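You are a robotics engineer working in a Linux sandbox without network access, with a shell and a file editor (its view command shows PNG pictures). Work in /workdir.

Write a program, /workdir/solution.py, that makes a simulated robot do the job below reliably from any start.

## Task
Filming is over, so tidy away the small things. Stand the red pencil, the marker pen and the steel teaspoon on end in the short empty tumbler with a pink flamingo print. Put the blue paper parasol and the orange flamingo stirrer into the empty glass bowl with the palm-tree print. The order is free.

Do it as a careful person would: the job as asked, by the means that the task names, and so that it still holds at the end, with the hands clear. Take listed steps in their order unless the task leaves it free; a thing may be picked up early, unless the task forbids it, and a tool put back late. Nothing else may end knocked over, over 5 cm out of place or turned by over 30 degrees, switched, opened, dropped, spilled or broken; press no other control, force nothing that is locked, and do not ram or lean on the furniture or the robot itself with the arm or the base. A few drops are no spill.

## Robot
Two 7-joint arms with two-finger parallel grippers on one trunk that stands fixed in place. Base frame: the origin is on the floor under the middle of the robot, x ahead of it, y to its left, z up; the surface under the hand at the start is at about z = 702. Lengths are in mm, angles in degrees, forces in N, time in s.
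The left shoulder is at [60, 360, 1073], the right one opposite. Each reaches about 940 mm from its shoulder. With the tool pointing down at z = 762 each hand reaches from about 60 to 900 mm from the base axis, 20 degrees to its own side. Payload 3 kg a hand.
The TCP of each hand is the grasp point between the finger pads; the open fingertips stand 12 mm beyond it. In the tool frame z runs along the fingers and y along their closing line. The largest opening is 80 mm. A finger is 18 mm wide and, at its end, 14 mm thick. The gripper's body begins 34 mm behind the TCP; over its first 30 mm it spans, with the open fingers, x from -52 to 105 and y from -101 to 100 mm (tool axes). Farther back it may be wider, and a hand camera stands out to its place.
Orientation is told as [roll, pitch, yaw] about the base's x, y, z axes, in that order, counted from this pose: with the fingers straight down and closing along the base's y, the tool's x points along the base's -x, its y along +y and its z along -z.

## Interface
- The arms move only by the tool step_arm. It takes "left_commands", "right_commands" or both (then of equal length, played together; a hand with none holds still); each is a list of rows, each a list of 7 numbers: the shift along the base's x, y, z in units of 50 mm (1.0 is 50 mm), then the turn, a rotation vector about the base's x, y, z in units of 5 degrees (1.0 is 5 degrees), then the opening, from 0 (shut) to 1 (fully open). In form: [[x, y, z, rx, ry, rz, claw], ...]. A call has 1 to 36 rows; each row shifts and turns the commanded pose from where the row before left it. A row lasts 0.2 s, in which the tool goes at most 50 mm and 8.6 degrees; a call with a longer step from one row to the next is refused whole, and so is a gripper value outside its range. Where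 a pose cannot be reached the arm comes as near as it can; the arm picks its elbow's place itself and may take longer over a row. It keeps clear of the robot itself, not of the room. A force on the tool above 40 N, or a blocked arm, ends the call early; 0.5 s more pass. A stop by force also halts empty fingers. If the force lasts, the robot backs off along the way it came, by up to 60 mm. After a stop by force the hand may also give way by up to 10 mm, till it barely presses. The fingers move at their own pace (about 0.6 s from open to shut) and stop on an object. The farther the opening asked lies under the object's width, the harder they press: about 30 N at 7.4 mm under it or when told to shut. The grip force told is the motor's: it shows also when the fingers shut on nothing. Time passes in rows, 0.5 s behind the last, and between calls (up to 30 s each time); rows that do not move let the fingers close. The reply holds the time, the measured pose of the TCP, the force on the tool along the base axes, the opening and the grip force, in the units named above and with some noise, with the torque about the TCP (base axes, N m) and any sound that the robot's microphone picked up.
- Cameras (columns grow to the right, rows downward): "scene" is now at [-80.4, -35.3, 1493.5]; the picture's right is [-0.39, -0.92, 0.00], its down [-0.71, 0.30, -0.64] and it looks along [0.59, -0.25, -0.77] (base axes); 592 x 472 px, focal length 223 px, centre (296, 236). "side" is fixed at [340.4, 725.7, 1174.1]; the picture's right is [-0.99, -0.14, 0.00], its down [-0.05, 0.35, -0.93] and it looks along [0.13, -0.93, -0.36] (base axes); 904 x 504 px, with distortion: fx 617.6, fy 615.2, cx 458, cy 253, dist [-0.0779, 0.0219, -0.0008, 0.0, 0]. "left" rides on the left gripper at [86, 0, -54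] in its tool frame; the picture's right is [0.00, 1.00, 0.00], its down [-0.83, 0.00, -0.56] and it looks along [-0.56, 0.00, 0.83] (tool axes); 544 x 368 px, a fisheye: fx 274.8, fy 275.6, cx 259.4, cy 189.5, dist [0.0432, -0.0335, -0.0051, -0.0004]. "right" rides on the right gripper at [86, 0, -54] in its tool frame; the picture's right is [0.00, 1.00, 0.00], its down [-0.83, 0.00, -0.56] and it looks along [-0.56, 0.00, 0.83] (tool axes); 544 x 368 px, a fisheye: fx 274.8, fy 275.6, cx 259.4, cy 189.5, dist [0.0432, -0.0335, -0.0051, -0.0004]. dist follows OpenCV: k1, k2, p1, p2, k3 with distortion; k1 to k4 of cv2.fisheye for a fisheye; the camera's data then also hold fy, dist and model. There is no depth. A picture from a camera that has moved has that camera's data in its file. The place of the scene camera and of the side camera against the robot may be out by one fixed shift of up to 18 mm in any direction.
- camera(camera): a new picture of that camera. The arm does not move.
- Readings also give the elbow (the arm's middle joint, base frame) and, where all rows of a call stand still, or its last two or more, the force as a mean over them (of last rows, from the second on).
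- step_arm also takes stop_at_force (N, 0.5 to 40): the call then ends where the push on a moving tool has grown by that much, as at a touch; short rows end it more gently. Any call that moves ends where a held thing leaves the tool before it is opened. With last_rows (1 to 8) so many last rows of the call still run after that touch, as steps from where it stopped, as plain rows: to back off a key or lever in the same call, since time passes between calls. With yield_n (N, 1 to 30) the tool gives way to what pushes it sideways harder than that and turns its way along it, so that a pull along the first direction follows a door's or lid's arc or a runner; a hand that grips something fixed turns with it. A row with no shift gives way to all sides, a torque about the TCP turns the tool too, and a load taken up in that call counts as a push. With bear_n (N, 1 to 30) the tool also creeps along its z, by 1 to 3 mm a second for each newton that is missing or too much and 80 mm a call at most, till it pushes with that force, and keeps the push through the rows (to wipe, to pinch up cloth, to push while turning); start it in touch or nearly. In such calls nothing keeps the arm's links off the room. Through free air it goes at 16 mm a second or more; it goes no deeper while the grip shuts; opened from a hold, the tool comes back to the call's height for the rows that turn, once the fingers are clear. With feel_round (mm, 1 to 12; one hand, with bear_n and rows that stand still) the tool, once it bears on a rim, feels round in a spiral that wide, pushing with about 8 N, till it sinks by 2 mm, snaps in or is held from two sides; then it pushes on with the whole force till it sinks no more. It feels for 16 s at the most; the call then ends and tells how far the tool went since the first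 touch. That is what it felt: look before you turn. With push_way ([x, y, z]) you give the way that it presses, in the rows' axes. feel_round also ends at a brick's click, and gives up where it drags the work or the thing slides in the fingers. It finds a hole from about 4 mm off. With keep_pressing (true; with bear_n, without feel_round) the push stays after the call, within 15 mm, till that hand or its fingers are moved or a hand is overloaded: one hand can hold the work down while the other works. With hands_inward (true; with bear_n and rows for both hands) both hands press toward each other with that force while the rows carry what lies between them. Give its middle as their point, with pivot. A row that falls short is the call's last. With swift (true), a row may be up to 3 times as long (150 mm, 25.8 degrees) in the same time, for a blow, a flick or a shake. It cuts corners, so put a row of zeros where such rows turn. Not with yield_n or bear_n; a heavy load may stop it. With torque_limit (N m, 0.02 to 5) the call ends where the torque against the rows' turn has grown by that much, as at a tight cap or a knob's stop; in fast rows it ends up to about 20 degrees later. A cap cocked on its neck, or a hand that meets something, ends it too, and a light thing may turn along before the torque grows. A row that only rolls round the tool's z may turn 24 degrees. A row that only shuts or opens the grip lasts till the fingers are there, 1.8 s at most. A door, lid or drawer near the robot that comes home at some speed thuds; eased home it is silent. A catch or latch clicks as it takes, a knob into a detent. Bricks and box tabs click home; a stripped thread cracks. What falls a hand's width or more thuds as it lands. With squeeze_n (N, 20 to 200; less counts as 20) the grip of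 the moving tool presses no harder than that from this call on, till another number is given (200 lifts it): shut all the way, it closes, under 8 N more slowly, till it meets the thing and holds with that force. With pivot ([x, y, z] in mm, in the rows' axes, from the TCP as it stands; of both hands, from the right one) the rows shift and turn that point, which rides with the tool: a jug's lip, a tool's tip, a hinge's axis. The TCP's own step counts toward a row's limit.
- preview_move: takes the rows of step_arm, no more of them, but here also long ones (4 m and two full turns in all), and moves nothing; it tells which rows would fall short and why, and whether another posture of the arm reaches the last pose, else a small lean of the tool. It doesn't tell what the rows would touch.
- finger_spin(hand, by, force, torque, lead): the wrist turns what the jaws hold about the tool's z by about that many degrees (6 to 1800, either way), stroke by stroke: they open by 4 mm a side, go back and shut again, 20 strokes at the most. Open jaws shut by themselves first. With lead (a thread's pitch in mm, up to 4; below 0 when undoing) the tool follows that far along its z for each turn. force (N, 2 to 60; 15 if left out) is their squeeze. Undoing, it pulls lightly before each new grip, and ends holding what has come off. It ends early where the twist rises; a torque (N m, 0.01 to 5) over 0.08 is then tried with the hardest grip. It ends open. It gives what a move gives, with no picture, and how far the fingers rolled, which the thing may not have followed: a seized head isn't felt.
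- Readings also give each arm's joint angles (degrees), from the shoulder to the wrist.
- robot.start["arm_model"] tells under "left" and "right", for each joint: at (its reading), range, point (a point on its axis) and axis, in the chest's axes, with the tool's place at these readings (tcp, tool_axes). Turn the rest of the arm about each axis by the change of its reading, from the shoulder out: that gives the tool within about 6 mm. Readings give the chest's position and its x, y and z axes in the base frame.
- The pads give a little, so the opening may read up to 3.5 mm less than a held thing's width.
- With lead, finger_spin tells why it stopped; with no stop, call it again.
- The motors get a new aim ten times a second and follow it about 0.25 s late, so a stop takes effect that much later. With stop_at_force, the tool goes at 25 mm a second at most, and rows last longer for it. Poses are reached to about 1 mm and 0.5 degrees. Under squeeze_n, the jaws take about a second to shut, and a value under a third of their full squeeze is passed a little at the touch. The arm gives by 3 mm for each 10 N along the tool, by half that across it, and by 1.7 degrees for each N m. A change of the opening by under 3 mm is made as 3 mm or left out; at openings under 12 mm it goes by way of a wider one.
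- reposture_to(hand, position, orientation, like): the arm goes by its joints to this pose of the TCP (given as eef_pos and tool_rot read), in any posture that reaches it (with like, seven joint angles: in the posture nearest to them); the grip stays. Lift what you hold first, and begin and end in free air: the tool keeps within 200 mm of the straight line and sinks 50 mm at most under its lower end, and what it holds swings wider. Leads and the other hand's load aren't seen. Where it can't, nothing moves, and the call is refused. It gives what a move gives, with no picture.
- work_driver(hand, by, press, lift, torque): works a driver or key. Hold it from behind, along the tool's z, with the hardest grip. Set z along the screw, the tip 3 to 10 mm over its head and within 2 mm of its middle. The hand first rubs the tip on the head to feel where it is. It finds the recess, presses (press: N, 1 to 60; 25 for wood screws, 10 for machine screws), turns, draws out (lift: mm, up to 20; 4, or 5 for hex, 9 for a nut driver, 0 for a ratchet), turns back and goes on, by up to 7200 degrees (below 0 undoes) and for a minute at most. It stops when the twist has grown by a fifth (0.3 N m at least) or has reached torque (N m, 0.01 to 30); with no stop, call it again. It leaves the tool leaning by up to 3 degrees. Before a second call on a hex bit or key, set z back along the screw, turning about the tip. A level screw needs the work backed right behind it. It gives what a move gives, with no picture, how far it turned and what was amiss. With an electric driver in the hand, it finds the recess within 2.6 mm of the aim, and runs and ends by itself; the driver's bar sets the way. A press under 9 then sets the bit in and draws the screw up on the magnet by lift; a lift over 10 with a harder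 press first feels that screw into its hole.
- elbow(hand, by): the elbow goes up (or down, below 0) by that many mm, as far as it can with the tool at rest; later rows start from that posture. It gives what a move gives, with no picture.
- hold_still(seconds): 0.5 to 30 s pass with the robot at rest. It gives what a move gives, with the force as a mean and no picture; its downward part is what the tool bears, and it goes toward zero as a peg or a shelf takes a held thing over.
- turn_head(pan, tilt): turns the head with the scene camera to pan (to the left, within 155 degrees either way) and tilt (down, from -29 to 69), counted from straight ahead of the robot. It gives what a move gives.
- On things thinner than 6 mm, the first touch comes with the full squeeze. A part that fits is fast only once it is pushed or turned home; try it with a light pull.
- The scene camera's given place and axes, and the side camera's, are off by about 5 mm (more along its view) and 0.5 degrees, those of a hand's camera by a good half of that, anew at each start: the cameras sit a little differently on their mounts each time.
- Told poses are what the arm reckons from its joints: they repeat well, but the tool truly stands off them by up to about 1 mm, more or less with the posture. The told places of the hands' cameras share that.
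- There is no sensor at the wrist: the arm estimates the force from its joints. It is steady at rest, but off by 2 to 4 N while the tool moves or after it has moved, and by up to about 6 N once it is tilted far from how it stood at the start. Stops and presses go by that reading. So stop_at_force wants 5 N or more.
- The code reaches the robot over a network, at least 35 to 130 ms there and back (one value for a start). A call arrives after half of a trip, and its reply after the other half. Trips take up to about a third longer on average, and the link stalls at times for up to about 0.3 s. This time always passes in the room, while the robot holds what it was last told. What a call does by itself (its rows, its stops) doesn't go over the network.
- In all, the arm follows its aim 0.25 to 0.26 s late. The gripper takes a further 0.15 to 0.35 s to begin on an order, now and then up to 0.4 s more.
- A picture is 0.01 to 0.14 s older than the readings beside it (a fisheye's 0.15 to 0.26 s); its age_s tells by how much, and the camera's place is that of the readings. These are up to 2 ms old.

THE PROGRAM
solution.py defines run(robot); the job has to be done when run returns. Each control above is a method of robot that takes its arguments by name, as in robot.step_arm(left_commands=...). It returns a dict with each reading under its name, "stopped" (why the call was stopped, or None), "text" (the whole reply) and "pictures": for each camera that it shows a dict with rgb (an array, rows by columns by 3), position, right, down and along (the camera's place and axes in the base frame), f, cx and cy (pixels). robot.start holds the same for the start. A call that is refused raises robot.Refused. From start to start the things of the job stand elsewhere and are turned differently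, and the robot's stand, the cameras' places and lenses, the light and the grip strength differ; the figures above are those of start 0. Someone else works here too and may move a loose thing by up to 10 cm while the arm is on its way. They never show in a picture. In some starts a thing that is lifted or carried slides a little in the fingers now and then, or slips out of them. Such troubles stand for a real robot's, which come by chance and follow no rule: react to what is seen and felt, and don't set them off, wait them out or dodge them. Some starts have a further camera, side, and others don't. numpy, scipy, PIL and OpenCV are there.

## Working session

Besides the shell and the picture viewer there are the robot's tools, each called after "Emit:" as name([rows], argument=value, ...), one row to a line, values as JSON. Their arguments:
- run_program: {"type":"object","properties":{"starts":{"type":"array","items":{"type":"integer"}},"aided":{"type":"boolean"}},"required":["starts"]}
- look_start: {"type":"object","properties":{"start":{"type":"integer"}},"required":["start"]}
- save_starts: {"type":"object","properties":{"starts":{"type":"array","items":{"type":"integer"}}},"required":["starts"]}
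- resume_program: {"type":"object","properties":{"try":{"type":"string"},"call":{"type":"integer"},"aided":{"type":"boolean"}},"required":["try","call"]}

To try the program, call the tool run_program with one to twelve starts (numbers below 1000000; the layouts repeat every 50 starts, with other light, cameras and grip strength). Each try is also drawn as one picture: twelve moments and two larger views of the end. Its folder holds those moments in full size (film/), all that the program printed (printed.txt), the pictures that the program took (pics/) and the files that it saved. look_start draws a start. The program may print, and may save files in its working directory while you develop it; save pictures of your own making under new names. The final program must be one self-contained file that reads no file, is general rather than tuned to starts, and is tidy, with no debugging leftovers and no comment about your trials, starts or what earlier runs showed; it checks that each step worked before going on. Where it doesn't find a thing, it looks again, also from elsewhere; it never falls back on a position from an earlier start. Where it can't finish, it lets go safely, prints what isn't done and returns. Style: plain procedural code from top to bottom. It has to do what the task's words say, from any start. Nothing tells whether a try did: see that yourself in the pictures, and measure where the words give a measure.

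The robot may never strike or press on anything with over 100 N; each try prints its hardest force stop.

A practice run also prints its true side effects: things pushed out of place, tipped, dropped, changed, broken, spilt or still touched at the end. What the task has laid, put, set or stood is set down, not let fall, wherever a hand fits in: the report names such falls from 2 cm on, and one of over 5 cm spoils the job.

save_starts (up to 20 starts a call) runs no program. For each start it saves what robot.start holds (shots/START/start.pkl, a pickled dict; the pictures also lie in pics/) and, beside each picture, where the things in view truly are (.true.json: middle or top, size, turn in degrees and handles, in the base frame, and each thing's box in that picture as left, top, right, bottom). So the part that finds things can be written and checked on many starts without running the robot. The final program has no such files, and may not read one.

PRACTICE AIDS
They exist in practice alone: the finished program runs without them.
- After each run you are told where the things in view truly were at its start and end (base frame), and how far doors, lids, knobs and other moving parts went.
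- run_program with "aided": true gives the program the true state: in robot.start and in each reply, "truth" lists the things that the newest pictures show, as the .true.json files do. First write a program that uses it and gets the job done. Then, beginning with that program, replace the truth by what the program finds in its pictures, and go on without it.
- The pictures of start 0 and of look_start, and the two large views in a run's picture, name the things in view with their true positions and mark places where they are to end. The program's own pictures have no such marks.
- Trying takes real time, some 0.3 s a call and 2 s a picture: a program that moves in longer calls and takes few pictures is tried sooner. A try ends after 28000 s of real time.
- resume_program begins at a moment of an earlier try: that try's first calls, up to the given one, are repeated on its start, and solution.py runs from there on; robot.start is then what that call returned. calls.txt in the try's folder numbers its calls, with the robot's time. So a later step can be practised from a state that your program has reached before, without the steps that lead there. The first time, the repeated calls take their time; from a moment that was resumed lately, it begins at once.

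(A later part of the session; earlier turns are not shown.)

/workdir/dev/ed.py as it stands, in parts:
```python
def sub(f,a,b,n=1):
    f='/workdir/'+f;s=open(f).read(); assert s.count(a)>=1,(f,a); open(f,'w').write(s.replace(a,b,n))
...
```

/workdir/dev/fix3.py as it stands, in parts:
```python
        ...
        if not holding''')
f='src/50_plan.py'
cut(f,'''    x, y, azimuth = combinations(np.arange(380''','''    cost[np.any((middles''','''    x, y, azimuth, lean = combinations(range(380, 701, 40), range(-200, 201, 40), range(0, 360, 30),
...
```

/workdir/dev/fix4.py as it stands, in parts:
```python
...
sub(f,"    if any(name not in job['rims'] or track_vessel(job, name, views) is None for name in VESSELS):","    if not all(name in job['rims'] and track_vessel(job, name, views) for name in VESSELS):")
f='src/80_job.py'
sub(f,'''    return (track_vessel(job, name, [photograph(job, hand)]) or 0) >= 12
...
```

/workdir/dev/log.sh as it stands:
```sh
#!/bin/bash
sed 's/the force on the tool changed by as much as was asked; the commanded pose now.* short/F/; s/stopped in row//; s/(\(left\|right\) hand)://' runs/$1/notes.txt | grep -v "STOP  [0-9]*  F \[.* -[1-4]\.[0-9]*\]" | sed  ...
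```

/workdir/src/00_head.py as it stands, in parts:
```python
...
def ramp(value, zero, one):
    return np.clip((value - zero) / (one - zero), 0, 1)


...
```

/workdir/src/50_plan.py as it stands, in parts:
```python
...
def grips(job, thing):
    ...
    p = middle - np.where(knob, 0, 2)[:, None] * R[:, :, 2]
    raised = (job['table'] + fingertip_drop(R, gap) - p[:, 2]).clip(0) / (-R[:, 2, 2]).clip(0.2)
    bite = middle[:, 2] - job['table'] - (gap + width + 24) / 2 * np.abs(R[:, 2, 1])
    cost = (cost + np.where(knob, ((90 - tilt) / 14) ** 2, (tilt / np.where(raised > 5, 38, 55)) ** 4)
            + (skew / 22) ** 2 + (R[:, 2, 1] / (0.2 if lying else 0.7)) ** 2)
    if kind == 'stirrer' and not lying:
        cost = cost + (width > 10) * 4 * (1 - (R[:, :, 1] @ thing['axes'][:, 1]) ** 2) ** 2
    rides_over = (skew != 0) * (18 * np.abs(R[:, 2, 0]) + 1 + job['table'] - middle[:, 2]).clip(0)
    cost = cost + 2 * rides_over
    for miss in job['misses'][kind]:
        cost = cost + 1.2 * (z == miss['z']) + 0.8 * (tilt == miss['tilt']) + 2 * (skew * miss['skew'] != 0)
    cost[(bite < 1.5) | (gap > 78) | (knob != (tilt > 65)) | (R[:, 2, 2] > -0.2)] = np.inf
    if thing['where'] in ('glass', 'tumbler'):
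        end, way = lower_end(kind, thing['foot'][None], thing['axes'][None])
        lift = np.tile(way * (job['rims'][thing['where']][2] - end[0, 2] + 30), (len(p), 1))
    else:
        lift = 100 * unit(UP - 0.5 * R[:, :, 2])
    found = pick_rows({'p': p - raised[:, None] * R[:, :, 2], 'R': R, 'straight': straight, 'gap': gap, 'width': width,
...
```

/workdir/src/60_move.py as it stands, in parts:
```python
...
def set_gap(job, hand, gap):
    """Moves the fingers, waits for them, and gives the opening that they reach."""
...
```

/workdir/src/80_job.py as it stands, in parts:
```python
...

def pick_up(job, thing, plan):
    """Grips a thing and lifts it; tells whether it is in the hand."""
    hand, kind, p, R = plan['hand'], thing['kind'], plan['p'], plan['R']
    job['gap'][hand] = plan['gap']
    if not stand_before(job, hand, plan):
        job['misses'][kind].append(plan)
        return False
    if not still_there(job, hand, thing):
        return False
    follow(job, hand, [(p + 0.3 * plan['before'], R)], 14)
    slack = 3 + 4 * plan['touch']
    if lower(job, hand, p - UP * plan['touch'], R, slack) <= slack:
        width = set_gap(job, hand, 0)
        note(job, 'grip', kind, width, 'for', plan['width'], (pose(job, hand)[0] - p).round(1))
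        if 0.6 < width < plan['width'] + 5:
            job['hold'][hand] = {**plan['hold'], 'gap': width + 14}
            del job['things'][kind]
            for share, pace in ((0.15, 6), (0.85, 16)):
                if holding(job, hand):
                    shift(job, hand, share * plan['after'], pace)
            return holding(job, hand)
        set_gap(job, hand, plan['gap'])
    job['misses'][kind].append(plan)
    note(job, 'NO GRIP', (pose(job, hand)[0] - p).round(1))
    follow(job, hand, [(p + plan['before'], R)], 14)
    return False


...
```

```bash
cd /workdir && for r in runs/02[014]_start*; do [ -f $r/notes.txt ] && grep -B3 -A2 "limit at 40" $r/notes.txt | sed "s/the force on the tool//; s/(the readings are from after the//; s/stopped in row//" | cut -c1-150 | sed "s#^#$(basename $r) #"; done
```

```text
020_start352  632 track bowl 0.07 [47.3 41.1]
020_start352  632 rec pencil tab 0.95 [462.  44. 706.] [1.   0.03 0.  ]
020_start352  632 PLAN pencil left tumbler cost 0.302 total 2.4 z 138 tilt 25 flip 1 gap 27
020_start352  658 left STOP  1 (left hand):  passed its limit at 40 N   short [-0.2 -0.5 -0.3]
020_start352  660 grip pencil 5.9 for 7.4 [1.4 0.5 0.2]
020_start352  664 place pencil cost 2.1 tilt 44 az -123 change 99
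021_start209  411 rec marker tum 0.70 tab 0.36 [751. 233. 775.] [-0.15 -0.46  0.87]
021_start209  424 rec pencil tab 0.98 [540. 140. 706.] [-0.23  0.97  0.  ]
021_start209  424 PLAN pencil left tumbler cost 0.266 total 2.72 z 28 tilt -12 flip -1 gap 27
021_start209  443 left STOP  1 (left hand):  passed its limit at 40 N   short [ 0.5  0.5 -0.5]
021_start209  445 grip pencil 5.8 for 7.4 [-0.3 -0.9  0.7]
021_start209  448 place pencil cost 2.5 tilt 67 az -90 change 99
021_start826  461 rec marker tum 0.79 tab 0.28 [744. 227. 776.] [ 0.02 -0.45  0.89]
021_start826  472 rec pencil tab 0.86 [433. 213. 706.] [-0.44 -0.9   0.  ]
021_start826  472 PLAN pencil left tumbler cost 0.746 total 2.58 z 28 tilt -25 flip -1 gap 27
021_start826  495 left STOP  1 (left hand):  passed its limit at 40 N   short [-0.4  0.6  0. ]
021_start826  497 grip pencil 5.8 for 7.4 [ 0.9 -0.1  0.7]
021_start826  500 place pencil cost 1.8 tilt 57 az -106 change 99
024_start1317  396 rec teaspoon tum 0.62 tab 0.26 [622. -24. 770.] [0.29 0.5  0.82]
024_start1317  411 rec marker tab 0.96 [383.  56. 711.] [ 0.67 -0.74  0.  ]
024_start1317  411 PLAN marker left tumbler cost 0.116 total 2.53 z 118 tilt 25 flip 1 gap 38
024_start1317  436 left STOP  1 (left hand):  passed its limit at 40 N   short [ 0.1 -1.2 -0.1]
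024_start1317  438 grip marker 16.0 for 18.0 [0.9 0.6 0.4]
024_start1317  441 place marker cost 2.4 tilt 48 az -104 change 99
024_start1523  563 track tumbler 0.15 [ 7.  -3.2] 1
024_start1523  563 rec pencil tab 0.90 [430. -23. 706.] [-0.03  1.    0.  ]
024_start1523  563 PLAN pencil right tumbler cost 0.273 total 2.31 z 138 tilt 25 flip 1 gap 27
024_start1523  588 right STOP  1 (right hand):  passed its limit at 40 N  short [-0.4  0.5 -0.3]
024_start1523  590 grip pencil 6.5 for 7.4 [1.1 0.2 0.6]
024_start1523  594 place pencil cost 2.0 tilt 53 az 148 change 99
024_start1629  560 rec marker tum 0.62 tab 0.19 [762. 198. 774.] [-0.08  0.44  0.9 ]
024_start1629  573 rec pencil tab 0.95 [402. 166. 706.] [ 0.94 -0.34  0.  ]
024_start1629  573 PLAN pencil left tumbler cost 0.276 total 2.09 z 138 tilt 25 flip 1 gap 27
024_start1629  596 left STOP  1 (left hand):  passed its limit at 40 N   short [ 0.5 -0.8  0. ]
024_start1629  598 grip pencil 5.8 for 7.4 [0.4 0.1 0.2]
024_start1629  601 place pencil cost 1.8 tilt 50 az -83 change 99
024_start209  321 rec teaspoon tum 0.26 tab 0.72 [908. 292. 709.] [ 0.83 -0.56  0.  ]
024_start209  321 PLAN teaspoon left table cost 2.95 total 9.95 z 22 tilt -12 flip 1 gap 59
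024_start209  335 grip teaspoon 29.2 for 29.0 [1.5 0.3 1.1]
024_start209  351 left STOP  8 (left hand):  passed its limit at 40 N   short [-0.4  0.3 -1.2]
024_start209  364 rec teaspoon tab 0.91 [385.  94. 709.] [-0.95  0.33  0.  ]
024_start209  364 PLAN teaspoon left tumbler cost 1.73 total 5.19 z 90 tilt 12 flip 1 gap 27
024_start453  413 track bowl 0.11 [5.1 1. ] 1
024_start453  417 rec teaspoon tab 0.88 [484.  28. 709.] [-0.87 -0.49  0.  ]
024_start453  417 PLAN teaspoon left tumbler cost 1.77 total 4.24 z 90 tilt 25 flip 1 gap 27
024_start453  438 left STOP  1 (left hand):  passed its limit at 40 N   short [-1.4 -0.1 -0.1]
024_start453  440 grip teaspoon 6.4 for 7.0 [ 0.1 -0.2  0.4]
024_start453  443 place teaspoon cost 2.5 tilt 49 az -120 change 99
```

```bash
cd /workdir && awk '$2>=586 && $2<=602' runs/024_start1629/calls.txt | tr '\n' ';'; cat > solution.py <<'EOF'
import numpy as np
def show(r, tag):
    print(tag, r['t'], r['left_eef_pos'], r['left_finger_gap'], r['left_grip_force'], r['left_contact_force'], r['stopped'])
def run(robot):
    show(robot.start, 'start')
    show(robot.step_arm(left_commands=[[0,0,0,0,0,0,27/80]]*3), 'rest')
    for g in (20, 14, 0):
        show(robot.step_arm(left_commands=[[0,0,0,0,0,0,g/80]]*5), 'gap %d' % g)
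EOF
```

```text
192 590.7 s step_arm;193 590.8 s camera;194 592.4 s step_arm;195 595.1 s step_arm;196 596.1 s step_arm;197 598.2 s step_arm;198 599.4 s step_arm;199 601.2 s step_arm;
```

Emit:
resume_program(try="024_start1629", call=195)

```text
start 1629: the program ran to its end; ended at 602 s after 4 calls; force stops 0; side effects: pencil is still touched; picture: runs/026_start1629/film.png
truly, at the start (base frame, mm): pencil middle [402.0, 165.0, 706.0], turned 160.0 degrees; flamingo tumbler middle [747.0, 187.0, 745.0], turned -166.0 degrees; marker pen middle [350.0, 43.0, 711.0], turned -112.0 degrees; teaspoon middle [877.0, 259.0, 709.0], turned 95.0 degrees; paper cocktail parasol middle [871.0, 69.0, 830.0], turned -85.0 degrees; medium palm-print bowl middle [521.0, -146.0, 742.0], turned 101.0 degrees; flamingo stirrer middle [888.0, 79.0, 808.0], turned -89.0 degrees; palm-print tumbler middle [470.0, -300.0, 745.0], turned -90.0 degrees; small palm-print bowl middle [310.0, -130.0, 738.0], turned -90.0 degrees; small flamingo bowl middle [330.0, -290.0, 738.0], turned -90.0 degrees; potted climbing plant middle [740.0, -420.0, 815.0], turned -90.0 degrees; big palm-print bowl middle [850.0, -156.0, 758.0], turned -90.0 degrees
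truly, at the end (base frame, mm): pencil middle [402.0, 166.0, 706.0], turned 161.0 degrees; flamingo tumbler middle [747.0, 187.0, 745.0], turned -166.0 degrees; marker pen middle [759.0, 200.0, 774.0], turned -91.0 degrees; teaspoon middle [735.0, 176.0, 768.0], turned 65.0 degrees; paper cocktail parasol middle [521.0, -147.0, 725.0], turned -53.0 degrees; medium palm-print bowl middle [521.0, -146.0, 742.0], turned 101.0 degrees; flamingo stirrer middle [491.0, -127.0, 758.0], turned 154.0 degrees; left table drawer middle [405.0, -43.0, 597.0], slid to 0.0 (shut 0.0, open 300.0); small palm-print bowl middle [310.0, -130.0, 738.0], turned -90.0 degrees; flour scoop middle [380.0, -520.0, 723.0], turned -90.0 degrees; small nursery pot middle [545.0, -470.0, 744.0], turned -90.0 degrees; wooden spoon middle [250.0, -520.0, 710.0], turned -90.0 degrees; potted tradescantia middle [316.0, -812.0, 863.0], turned -90.0 degrees; kitchen scale tare button middle [499.0, -730.0, 721.0], slid to -0.0 (shut 0.0, open 2.0); tall flamingo glass middle [879.0, 70.0, 782.0], turned -90.0 degrees; kitchen scale middle [585.0, -675.0, 711.0], turned -90.0 degrees
truly, parts that move: kitchen scale tare button slides from 0 (shut) to 2 (open) mm: -0 at the start, -0 to -0 on the way, -0 at the end; left table drawer slides from 0 (shut) to 300 (open) mm: 0 at the start, 0 to 0 on the way, 0 at the end; pull-out reading board slides from 0 (shut) to 150 (open) mm: 150 at the start, 150 to 150 on the way, 150 at the end
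start 595.1 [456.2, 145.9, 716.8] 27.3 0.0 [-0.8, -1.5, 1.2] None
rest 596.3 [456.2, 145.9, 716.8] 27.3 0.1 [-0.5, -1.4, 1.8] None
gap 20 598.3 [456.2, 146.4, 716.9] 20.3 0.2 [1.2, -1.2, 2.0] None
gap 14 600.4 [455.7, 146.4, 716.8] 14.5 0.2 [0.7, -0.9, 2.4] None
gap 0 602.4 [455.8, 146.9, 716.6] 5.8 41.2 [-0.7, 0.2, 3.3] None
```

```bash
cd /workdir && sed -i 's/for g in (20, 14, 0)/for g in (0, 0, 27, 14, 0, 27, 0, 0, 27, 14, 0, 27, 0)/; /rest/d' solution.py && cat solution.py | tail -4
```

```text
def run(robot):
    show(robot.start, 'start')
    for g in (0, 0, 27, 14, 0, 27, 0, 0, 27, 14, 0, 27, 0):
        show(robot.step_arm(left_commands=[[0,0,0,0,0,0,g/80]]*5), 'gap %d' % g)
```

Emit:
resume_program(try="024_start1629", call=195)

```text
start 1629: the program ran to its end; ended at 620 s after 13 calls; force stops 1, the hardest at 40 N; side effects: pencil is still touched; picture: runs/027_start1629/film.png
truly, at the start (base frame, mm): pencil middle [402.0, 165.0, 706.0], turned 160.0 degrees; flamingo tumbler middle [747.0, 187.0, 745.0], turned -166.0 degrees; marker pen middle [350.0, 43.0, 711.0], turned -112.0 degrees; teaspoon middle [877.0, 259.0, 709.0], turned 95.0 degrees; paper cocktail parasol middle [871.0, 69.0, 830.0], turned -85.0 degrees; medium palm-print bowl middle [521.0, -146.0, 742.0], turned 101.0 degrees; flamingo stirrer middle [888.0, 79.0, 808.0], turned -89.0 degrees; palm-print tumbler middle [470.0, -300.0, 745.0], turned -90.0 degrees; small palm-print bowl middle [310.0, -130.0, 738.0], turned -90.0 degrees; small flamingo bowl middle [330.0, -290.0, 738.0], turned -90.0 degrees; potted climbing plant middle [740.0, -420.0, 815.0], turned -90.0 degrees; big palm-print bowl middle [850.0, -156.0, 758.0], turned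 -90.0 degrees
truly, at the end (base frame, mm): pencil middle [402.0, 166.0, 706.0], turned 160.0 degrees; flamingo tumbler middle [747.0, 187.0, 745.0], turned -166.0 degrees; marker pen middle [759.0, 200.0, 774.0], turned -91.0 degrees; teaspoon middle [735.0, 176.0, 768.0], turned 65.0 degrees; paper cocktail parasol middle [521.0, -147.0, 725.0], turned -53.0 degrees; medium palm-print bowl middle [521.0, -146.0, 742.0], turned 101.0 degrees; flamingo stirrer middle [491.0, -127.0, 758.0], turned 154.0 degrees; left table drawer middle [405.0, -43.0, 597.0], slid to 0.0 (shut 0.0, open 300.0); small palm-print bowl middle [310.0, -130.0, 738.0], turned -90.0 degrees; flour scoop middle [380.0, -520.0, 723.0], turned -90.0 degrees; small nursery pot middle [545.0, -470.0, 744.0], turned -90.0 degrees; wooden spoon middle [250.0, -520.0, 710.0], turned -90.0 degrees; potted tradescantia middle [316.0, -812.0, 863.0], turned -90.0 degrees; kitchen scale tare button middle [499.0, -730.0, 721.0], slid to -0.0 (shut 0.0, open 2.0); tall flamingo glass middle [879.0, 70.0, 782.0], turned -90.0 degrees; kitchen scale middle [585.0, -675.0, 711.0], turned -90.0 degrees
truly, parts that move: left table drawer slides from 0 (shut) to 300 (open) mm: 0 at the start, 0 to 0 on the way, 0 at the end; kitchen scale tare button slides from 0 (shut) to 2 (open) mm: -0 at the start, -0 to -0 on the way, -0 at the end
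start 595.1 [456.2, 145.9, 716.8] 27.3 0.0 [-0.8, -1.5, 1.2] None
gap 0 596.1 [456.1, 146.6, 716.8] 10.4 0.0 [-1.2, -1.1, -0.5] stopped in row 1 (left hand): the force on the tool passed its limit at 40 N (the readings are from after the stop); the commanded pose is now the measured one
gap 0 598.2 [456.2, 146.6, 716.9] 5.8 41.3 [-1.3, -1.2, -0.4] None
gap 27 600.2 [456.2, 146.7, 716.9] 27.0 0.1 [-1.2, -1.2, -0.5] None
gap 14 602.2 [456.2, 146.7, 716.9] 13.9 0.1 [-1.4, -1.2, -0.6] None
gap 0 604.3 [456.2, 146.7, 716.8] 5.8 40.9 [-1.4, -1.1, -0.6] None
gap 27 606.3 [456.2, 146.7, 716.9] 26.7 0.0 [-1.3, -1.0, -0.4] None
gap 0 608.4 [456.2, 146.6, 716.9] 5.8 40.8 [-1.4, -1.0, -0.5] None
gap 0 610.0 [456.2, 146.6, 716.9] 5.8 40.8 [-1.5, -1.0, -0.5] None
gap 27 612.0 [456.2, 146.7, 716.9] 27.0 0.0 [-1.4, -1.1, -0.6] None
gap 14 614.0 [456.2, 146.7, 716.9] 13.9 0.0 [-1.4, -1.0, -0.5] None
gap 0 616.1 [456.2, 146.6, 716.9] 5.8 41.3 [-1.4, -1.0, -0.5] None
gap 27 618.1 [456.2, 146.7, 716.9] 27.0 0.0 [-1.3, -1.0, -0.5] None
gap 0 620.2 [456.2, 146.6, 716.8] 5.8 41.0 [-1.3, -0.9, -0.4] None
```

```bash
cd /workdir && cat dev/ed.py && python3 - <<'EOF'
import sys; sys.path.insert(0,'dev')
from ed import *
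sub('src/80_job.py','''def pick_up(job, thing, plan):''','''def shut_on(job, hand, width):
    """Shuts the fingers in short steps, as their tips may drag on the table; gives the opening that is left."""
    while job['gap'][hand] - 7 > max(width + 4, 12):
        set_gap(job, hand, job['gap'][hand] - 7)
    return set_gap(job, hand, 0)


def pick_up(job, thing, plan):''')
sub('src/80_job.py',"width = set_gap(job, hand, 0)\n","width = shut_on(job, hand, plan['width'])\n")
sub('src/50_plan.py',"cost = cost + 2 * rides_over\n","cost = cost + 2 * rides_over + 5 * ramp(bite, 3, 1.5)\n")
EOF
python3 dev/build.py; cat dev/t_p.py
```

```text
def sub(f,a,b,n=1):
    f='/workdir/'+f;s=open(f).read(); assert s.count(a)>=1,(f,a); open(f,'w').write(s.replace(a,b,n))
def cut(f,a,b,new):
    f='/workdir/'+f;s=open(f).read(); i=s.index(a); j=s.index(b,i) if b else len(s); open(f,'w').write(s[:i]+new+s[j:])
1565 lines
import sys,json;sys.path.insert(0,'dev')
from ld import *
import collections
def truth_job(s):
    T={}
    for f in glob.glob(f'/workdir/shots/{s}/pics/*.true.json'):
        d=json.load(open(f));T.update(truth_of(d if isinstance(d,list) else d['things']))
    st=pickle.load(open(f'/workdir/shots/{s}/start.pkl','rb'))
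    sh=T['paper cocktail parasol']['centre'][1]-19 if 'paper cocktail parasol' in T else T['palm-print tumbler']['centre'][1]+350;S=np.array([0,sh,0.])
    job={'table':702.,'arms':{h:arm_model(st,h) for h in HANDS},'things':{},'shifts':collections.Counter(),'misses':{k:[] for k in GOAL}}
    job['corners']=np.array([[255,-520],[915,285+sh]])
    job['rims']={'tumbler':np.r_[T['flamingo tumbler']['centre'][:2],787,35.5],'bowl':np.r_[T['medium palm-print bowl']['centre'][:2],783,85],'glass':np.array([879,20+sh,862,31]),
       1:np.array([310,-180+sh,775,72]),2:np.array([330,-340+sh,775,72]),3:np.array([470,-350+sh,787,36]),4:np.array([850,-206+sh,815,113])}
    job['leaves']=np.array([[740+120*np.cos(a),-470+sh+120*np.sin(a),z,28] for a in np.arange(0,6.3,.4) for z in (800,860)])
    for k,n,h in (('pencil','pencil',705.5),('marker','marker pen',711),('teaspoon','teaspoon',709)):
        d=-direction(T[n]['yaw']);job['things'][k]={'kind':k,'foot':np.r_[T[n]['centre'][:2],h]-d*LENGTH[k]/2,'axes':frame(d,np.cross(UP,d)),'where':'table'}
    for k,pt,z,a,x in (('parasol',[851,17,869],93.5,[-.435,-.04,.9],[0,1,0]),('stirrer',[891,47,874],164.5,[0,.26,.96],[0,1,0]),('straw',[924,16,937],230,[.29,-.02,.96],[0,1,0])):
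        job['things'][k]={'kind':k,'foot':pt+S-z*unit(a),'axes':frame(a,np.array(x,float)),'where':'glass'}
    return job
if __name__=='__main__':
  for s in map(int,sys.argv[1:]):
    job=truth_job(s)
    for k in GOAL:
        t0=time.time();pl=plan_move(job,job['things'][k])
        if pl is None: print(s,k,'NONE');job['things'].pop(k);continue
        sk=norm(rotation_vector(pl['R']@pl['straight'].T))
        print(s,k[:4],pl['hand'][0],pl['goal'][:4],'%.1f/%.1f z%d t%d f%d sk%d ro%.2f'%(pl['cost'],pl['total'],pl['z'],pl['tilt'],pl['flip'],sk,pl['R'][2,1]),end=' ')
        if pl['goal']!='table':
            P=pick_rows(places_in_vessel(job,pl['hand'],pl['hold'],stances(job,k)),0);h=pl['hold'];th={'kind':k,'foot':P['p']+P['R']@h['foot'],'axes':P['R']@h['axes'],'where':GOAL[k]}
            print('| hang %d tilt %d az %d lean %d laz %d'%(125-P['before'][2]-4*(GOAL[k]=='bowl'),lean_of(-P['R'][:,2]),azimuth_of(P['R'][:,2]),lean_of(th['axes'][:,2]),azimuth_of(th['axes'][:,2])),end=' ')
            if k=='parasol':
                a=azimuth_of(th['axes'][:,2]);th['axes']=frame(direction(a,70),UP)
            if k=='teaspoon':
                a=azimuth_of(th['axes'][:,2]);th['axes']=frame(direction(a,35),UP);th['foot']=np.r_[job['rims']['tumbler'][:2],710]-22*direction(a)
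            job['things'][k]=th
        else: job['things'].pop(k)
        print('%.0fs'%(time.time()-t0))
```

```bash
cd /workdir && nproc; (time (seq 0 29 | xargs -P 4 -n 8 python3 dev/t_p.py)) 2>&1 | grep -E "teas|NONE|real" | sort -n | cut -c1-110
```

```text
2
0 teas r tumb 3.1/5.5 z100 t12 f-1 sk20 ro0.00 | hang 11 tilt 56 az -90 lean 21 laz -90 11s
real	8m36.961s
1 teas l tumb 0.4/3.0 z90 t25 f1 sk0 ro0.00 | hang 11 tilt 49 az -120 lean 15 laz -120 25s
2 teas l tumb 1.2/3.8 z100 t12 f-1 sk0 ro-0.00 | hang 11 tilt 56 az -104 lean 21 laz -105 15s
3 teaspoon NONE
4 teas l tabl 3.4/10.4 z60 t25 f1 sk20 ro0.16 4s
5 teas l tumb 0.4/2.8 z90 t25 f1 sk0 ro0.00 | hang 11 tilt 48 az -165 lean 15 laz -165 19s
6 teas l tumb 1.0/7.8 z90 t-12 f1 sk0 ro0.00 | hang 11 tilt 79 az -120 lean 21 laz -120 5s
7 teas r tumb 1.2/3.3 z90 t35 f1 sk0 ro0.00 | hang 11 tilt 39 az 105 lean 15 laz 105 19s
8 teas l tumb 0.6/3.3 z90 t25 f1 sk0 ro-0.00 | hang 11 tilt 49 az -90 lean 15 laz -90 16s
9 teas l tabl 2.8/9.8 z60 t-25 f1 sk0 ro-0.00 1s
10 teas r tumb 0.7/3.2 z90 t25 f1 sk0 ro0.00 | hang 11 tilt 49 az 134 lean 16 laz 135 30s
11 teas l tumb 0.5/3.1 z90 t25 f1 sk0 ro0.00 | hang 11 tilt 48 az -90 lean 15 laz -90 21s
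12 teas l tumb 0.1/3.3 z90 t12 f1 sk0 ro-0.00 | hang 11 tilt 61 az -165 lean 15 laz -165 19s
13 teas l tumb 0.5/2.9 z90 t25 f1 sk0 ro-0.00 | hang 11 tilt 48 az -164 lean 16 laz -165 17s
14 teas l tabl 1.3/8.3 z22 t-12 f-1 sk0 ro-0.00 2s
15 teas l tumb 3.7/7.4 z90 t12 f1 sk40 ro0.00 | hang 11 tilt 62 az -90 lean 16 laz -90 14s
16 teas l tumb 1.2/3.6 z100 t12 f-1 sk0 ro-0.00 | hang 11 tilt 56 az 75 lean 21 laz 74 14s
17 teas l tumb 1.3/3.8 z100 t12 f-1 sk0 ro-0.00 | hang 11 tilt 56 az 60 lean 21 laz 59 14s
18 teas l tumb 0.8/4.6 z90 t12 f1 sk0 ro-0.00 | hang 11 tilt 61 az -90 lean 15 laz -90 10s
19 teas l tumb 1.2/3.7 z100 t12 f-1 sk0 ro-0.00 | hang 11 tilt 56 az -134 lean 21 laz -135 19s
20 teas r tumb 2.3/5.1 z100 t12 f-1 sk20 ro0.00 | hang 11 tilt 56 az -14 lean 21 laz -14 15s
21 teas l tumb 0.8/3.3 z90 t25 f1 sk0 ro-0.00 | hang 11 tilt 49 az -134 lean 15 laz -135 17s
22 teas l tumb 0.6/2.9 z90 t25 f1 sk0 ro0.00 | hang 11 tilt 49 az -150 lean 16 laz -150 11s
23 teas r tumb 2.7/4.0 z100 t35 f1 sk0 ro0.00 | hang 0 tilt 39 az 135 lean 15 laz 135 10s
24 teas l tumb 1.3/6.1 z90 t0 f1 sk20 ro-0.00 | hang 11 tilt 73 az -105 lean 16 laz -104 9s
25 teas l tumb 1.3/5.0 z90 t12 f1 sk20 ro-0.00 | hang 11 tilt 62 az -89 lean 16 laz -90 12s
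26 teas l tumb 1.1/3.1 z90 t35 f1 sk0 ro-0.00 | hang 11 tilt 38 az -105 lean 15 laz -105 21s
27 teas l tumb 0.4/4.8 z90 t0 f1 sk0 ro0.00 | hang 11 tilt 73 az -120 lean 15 laz -120 11s
28 teas l tabl 0.6/7.6 z75 t-12 f1 sk0 ro-0.00 10s
29 teas l tabl 2.2/9.2 z60 t-12 f1 sk0 ro0.17 2s
```

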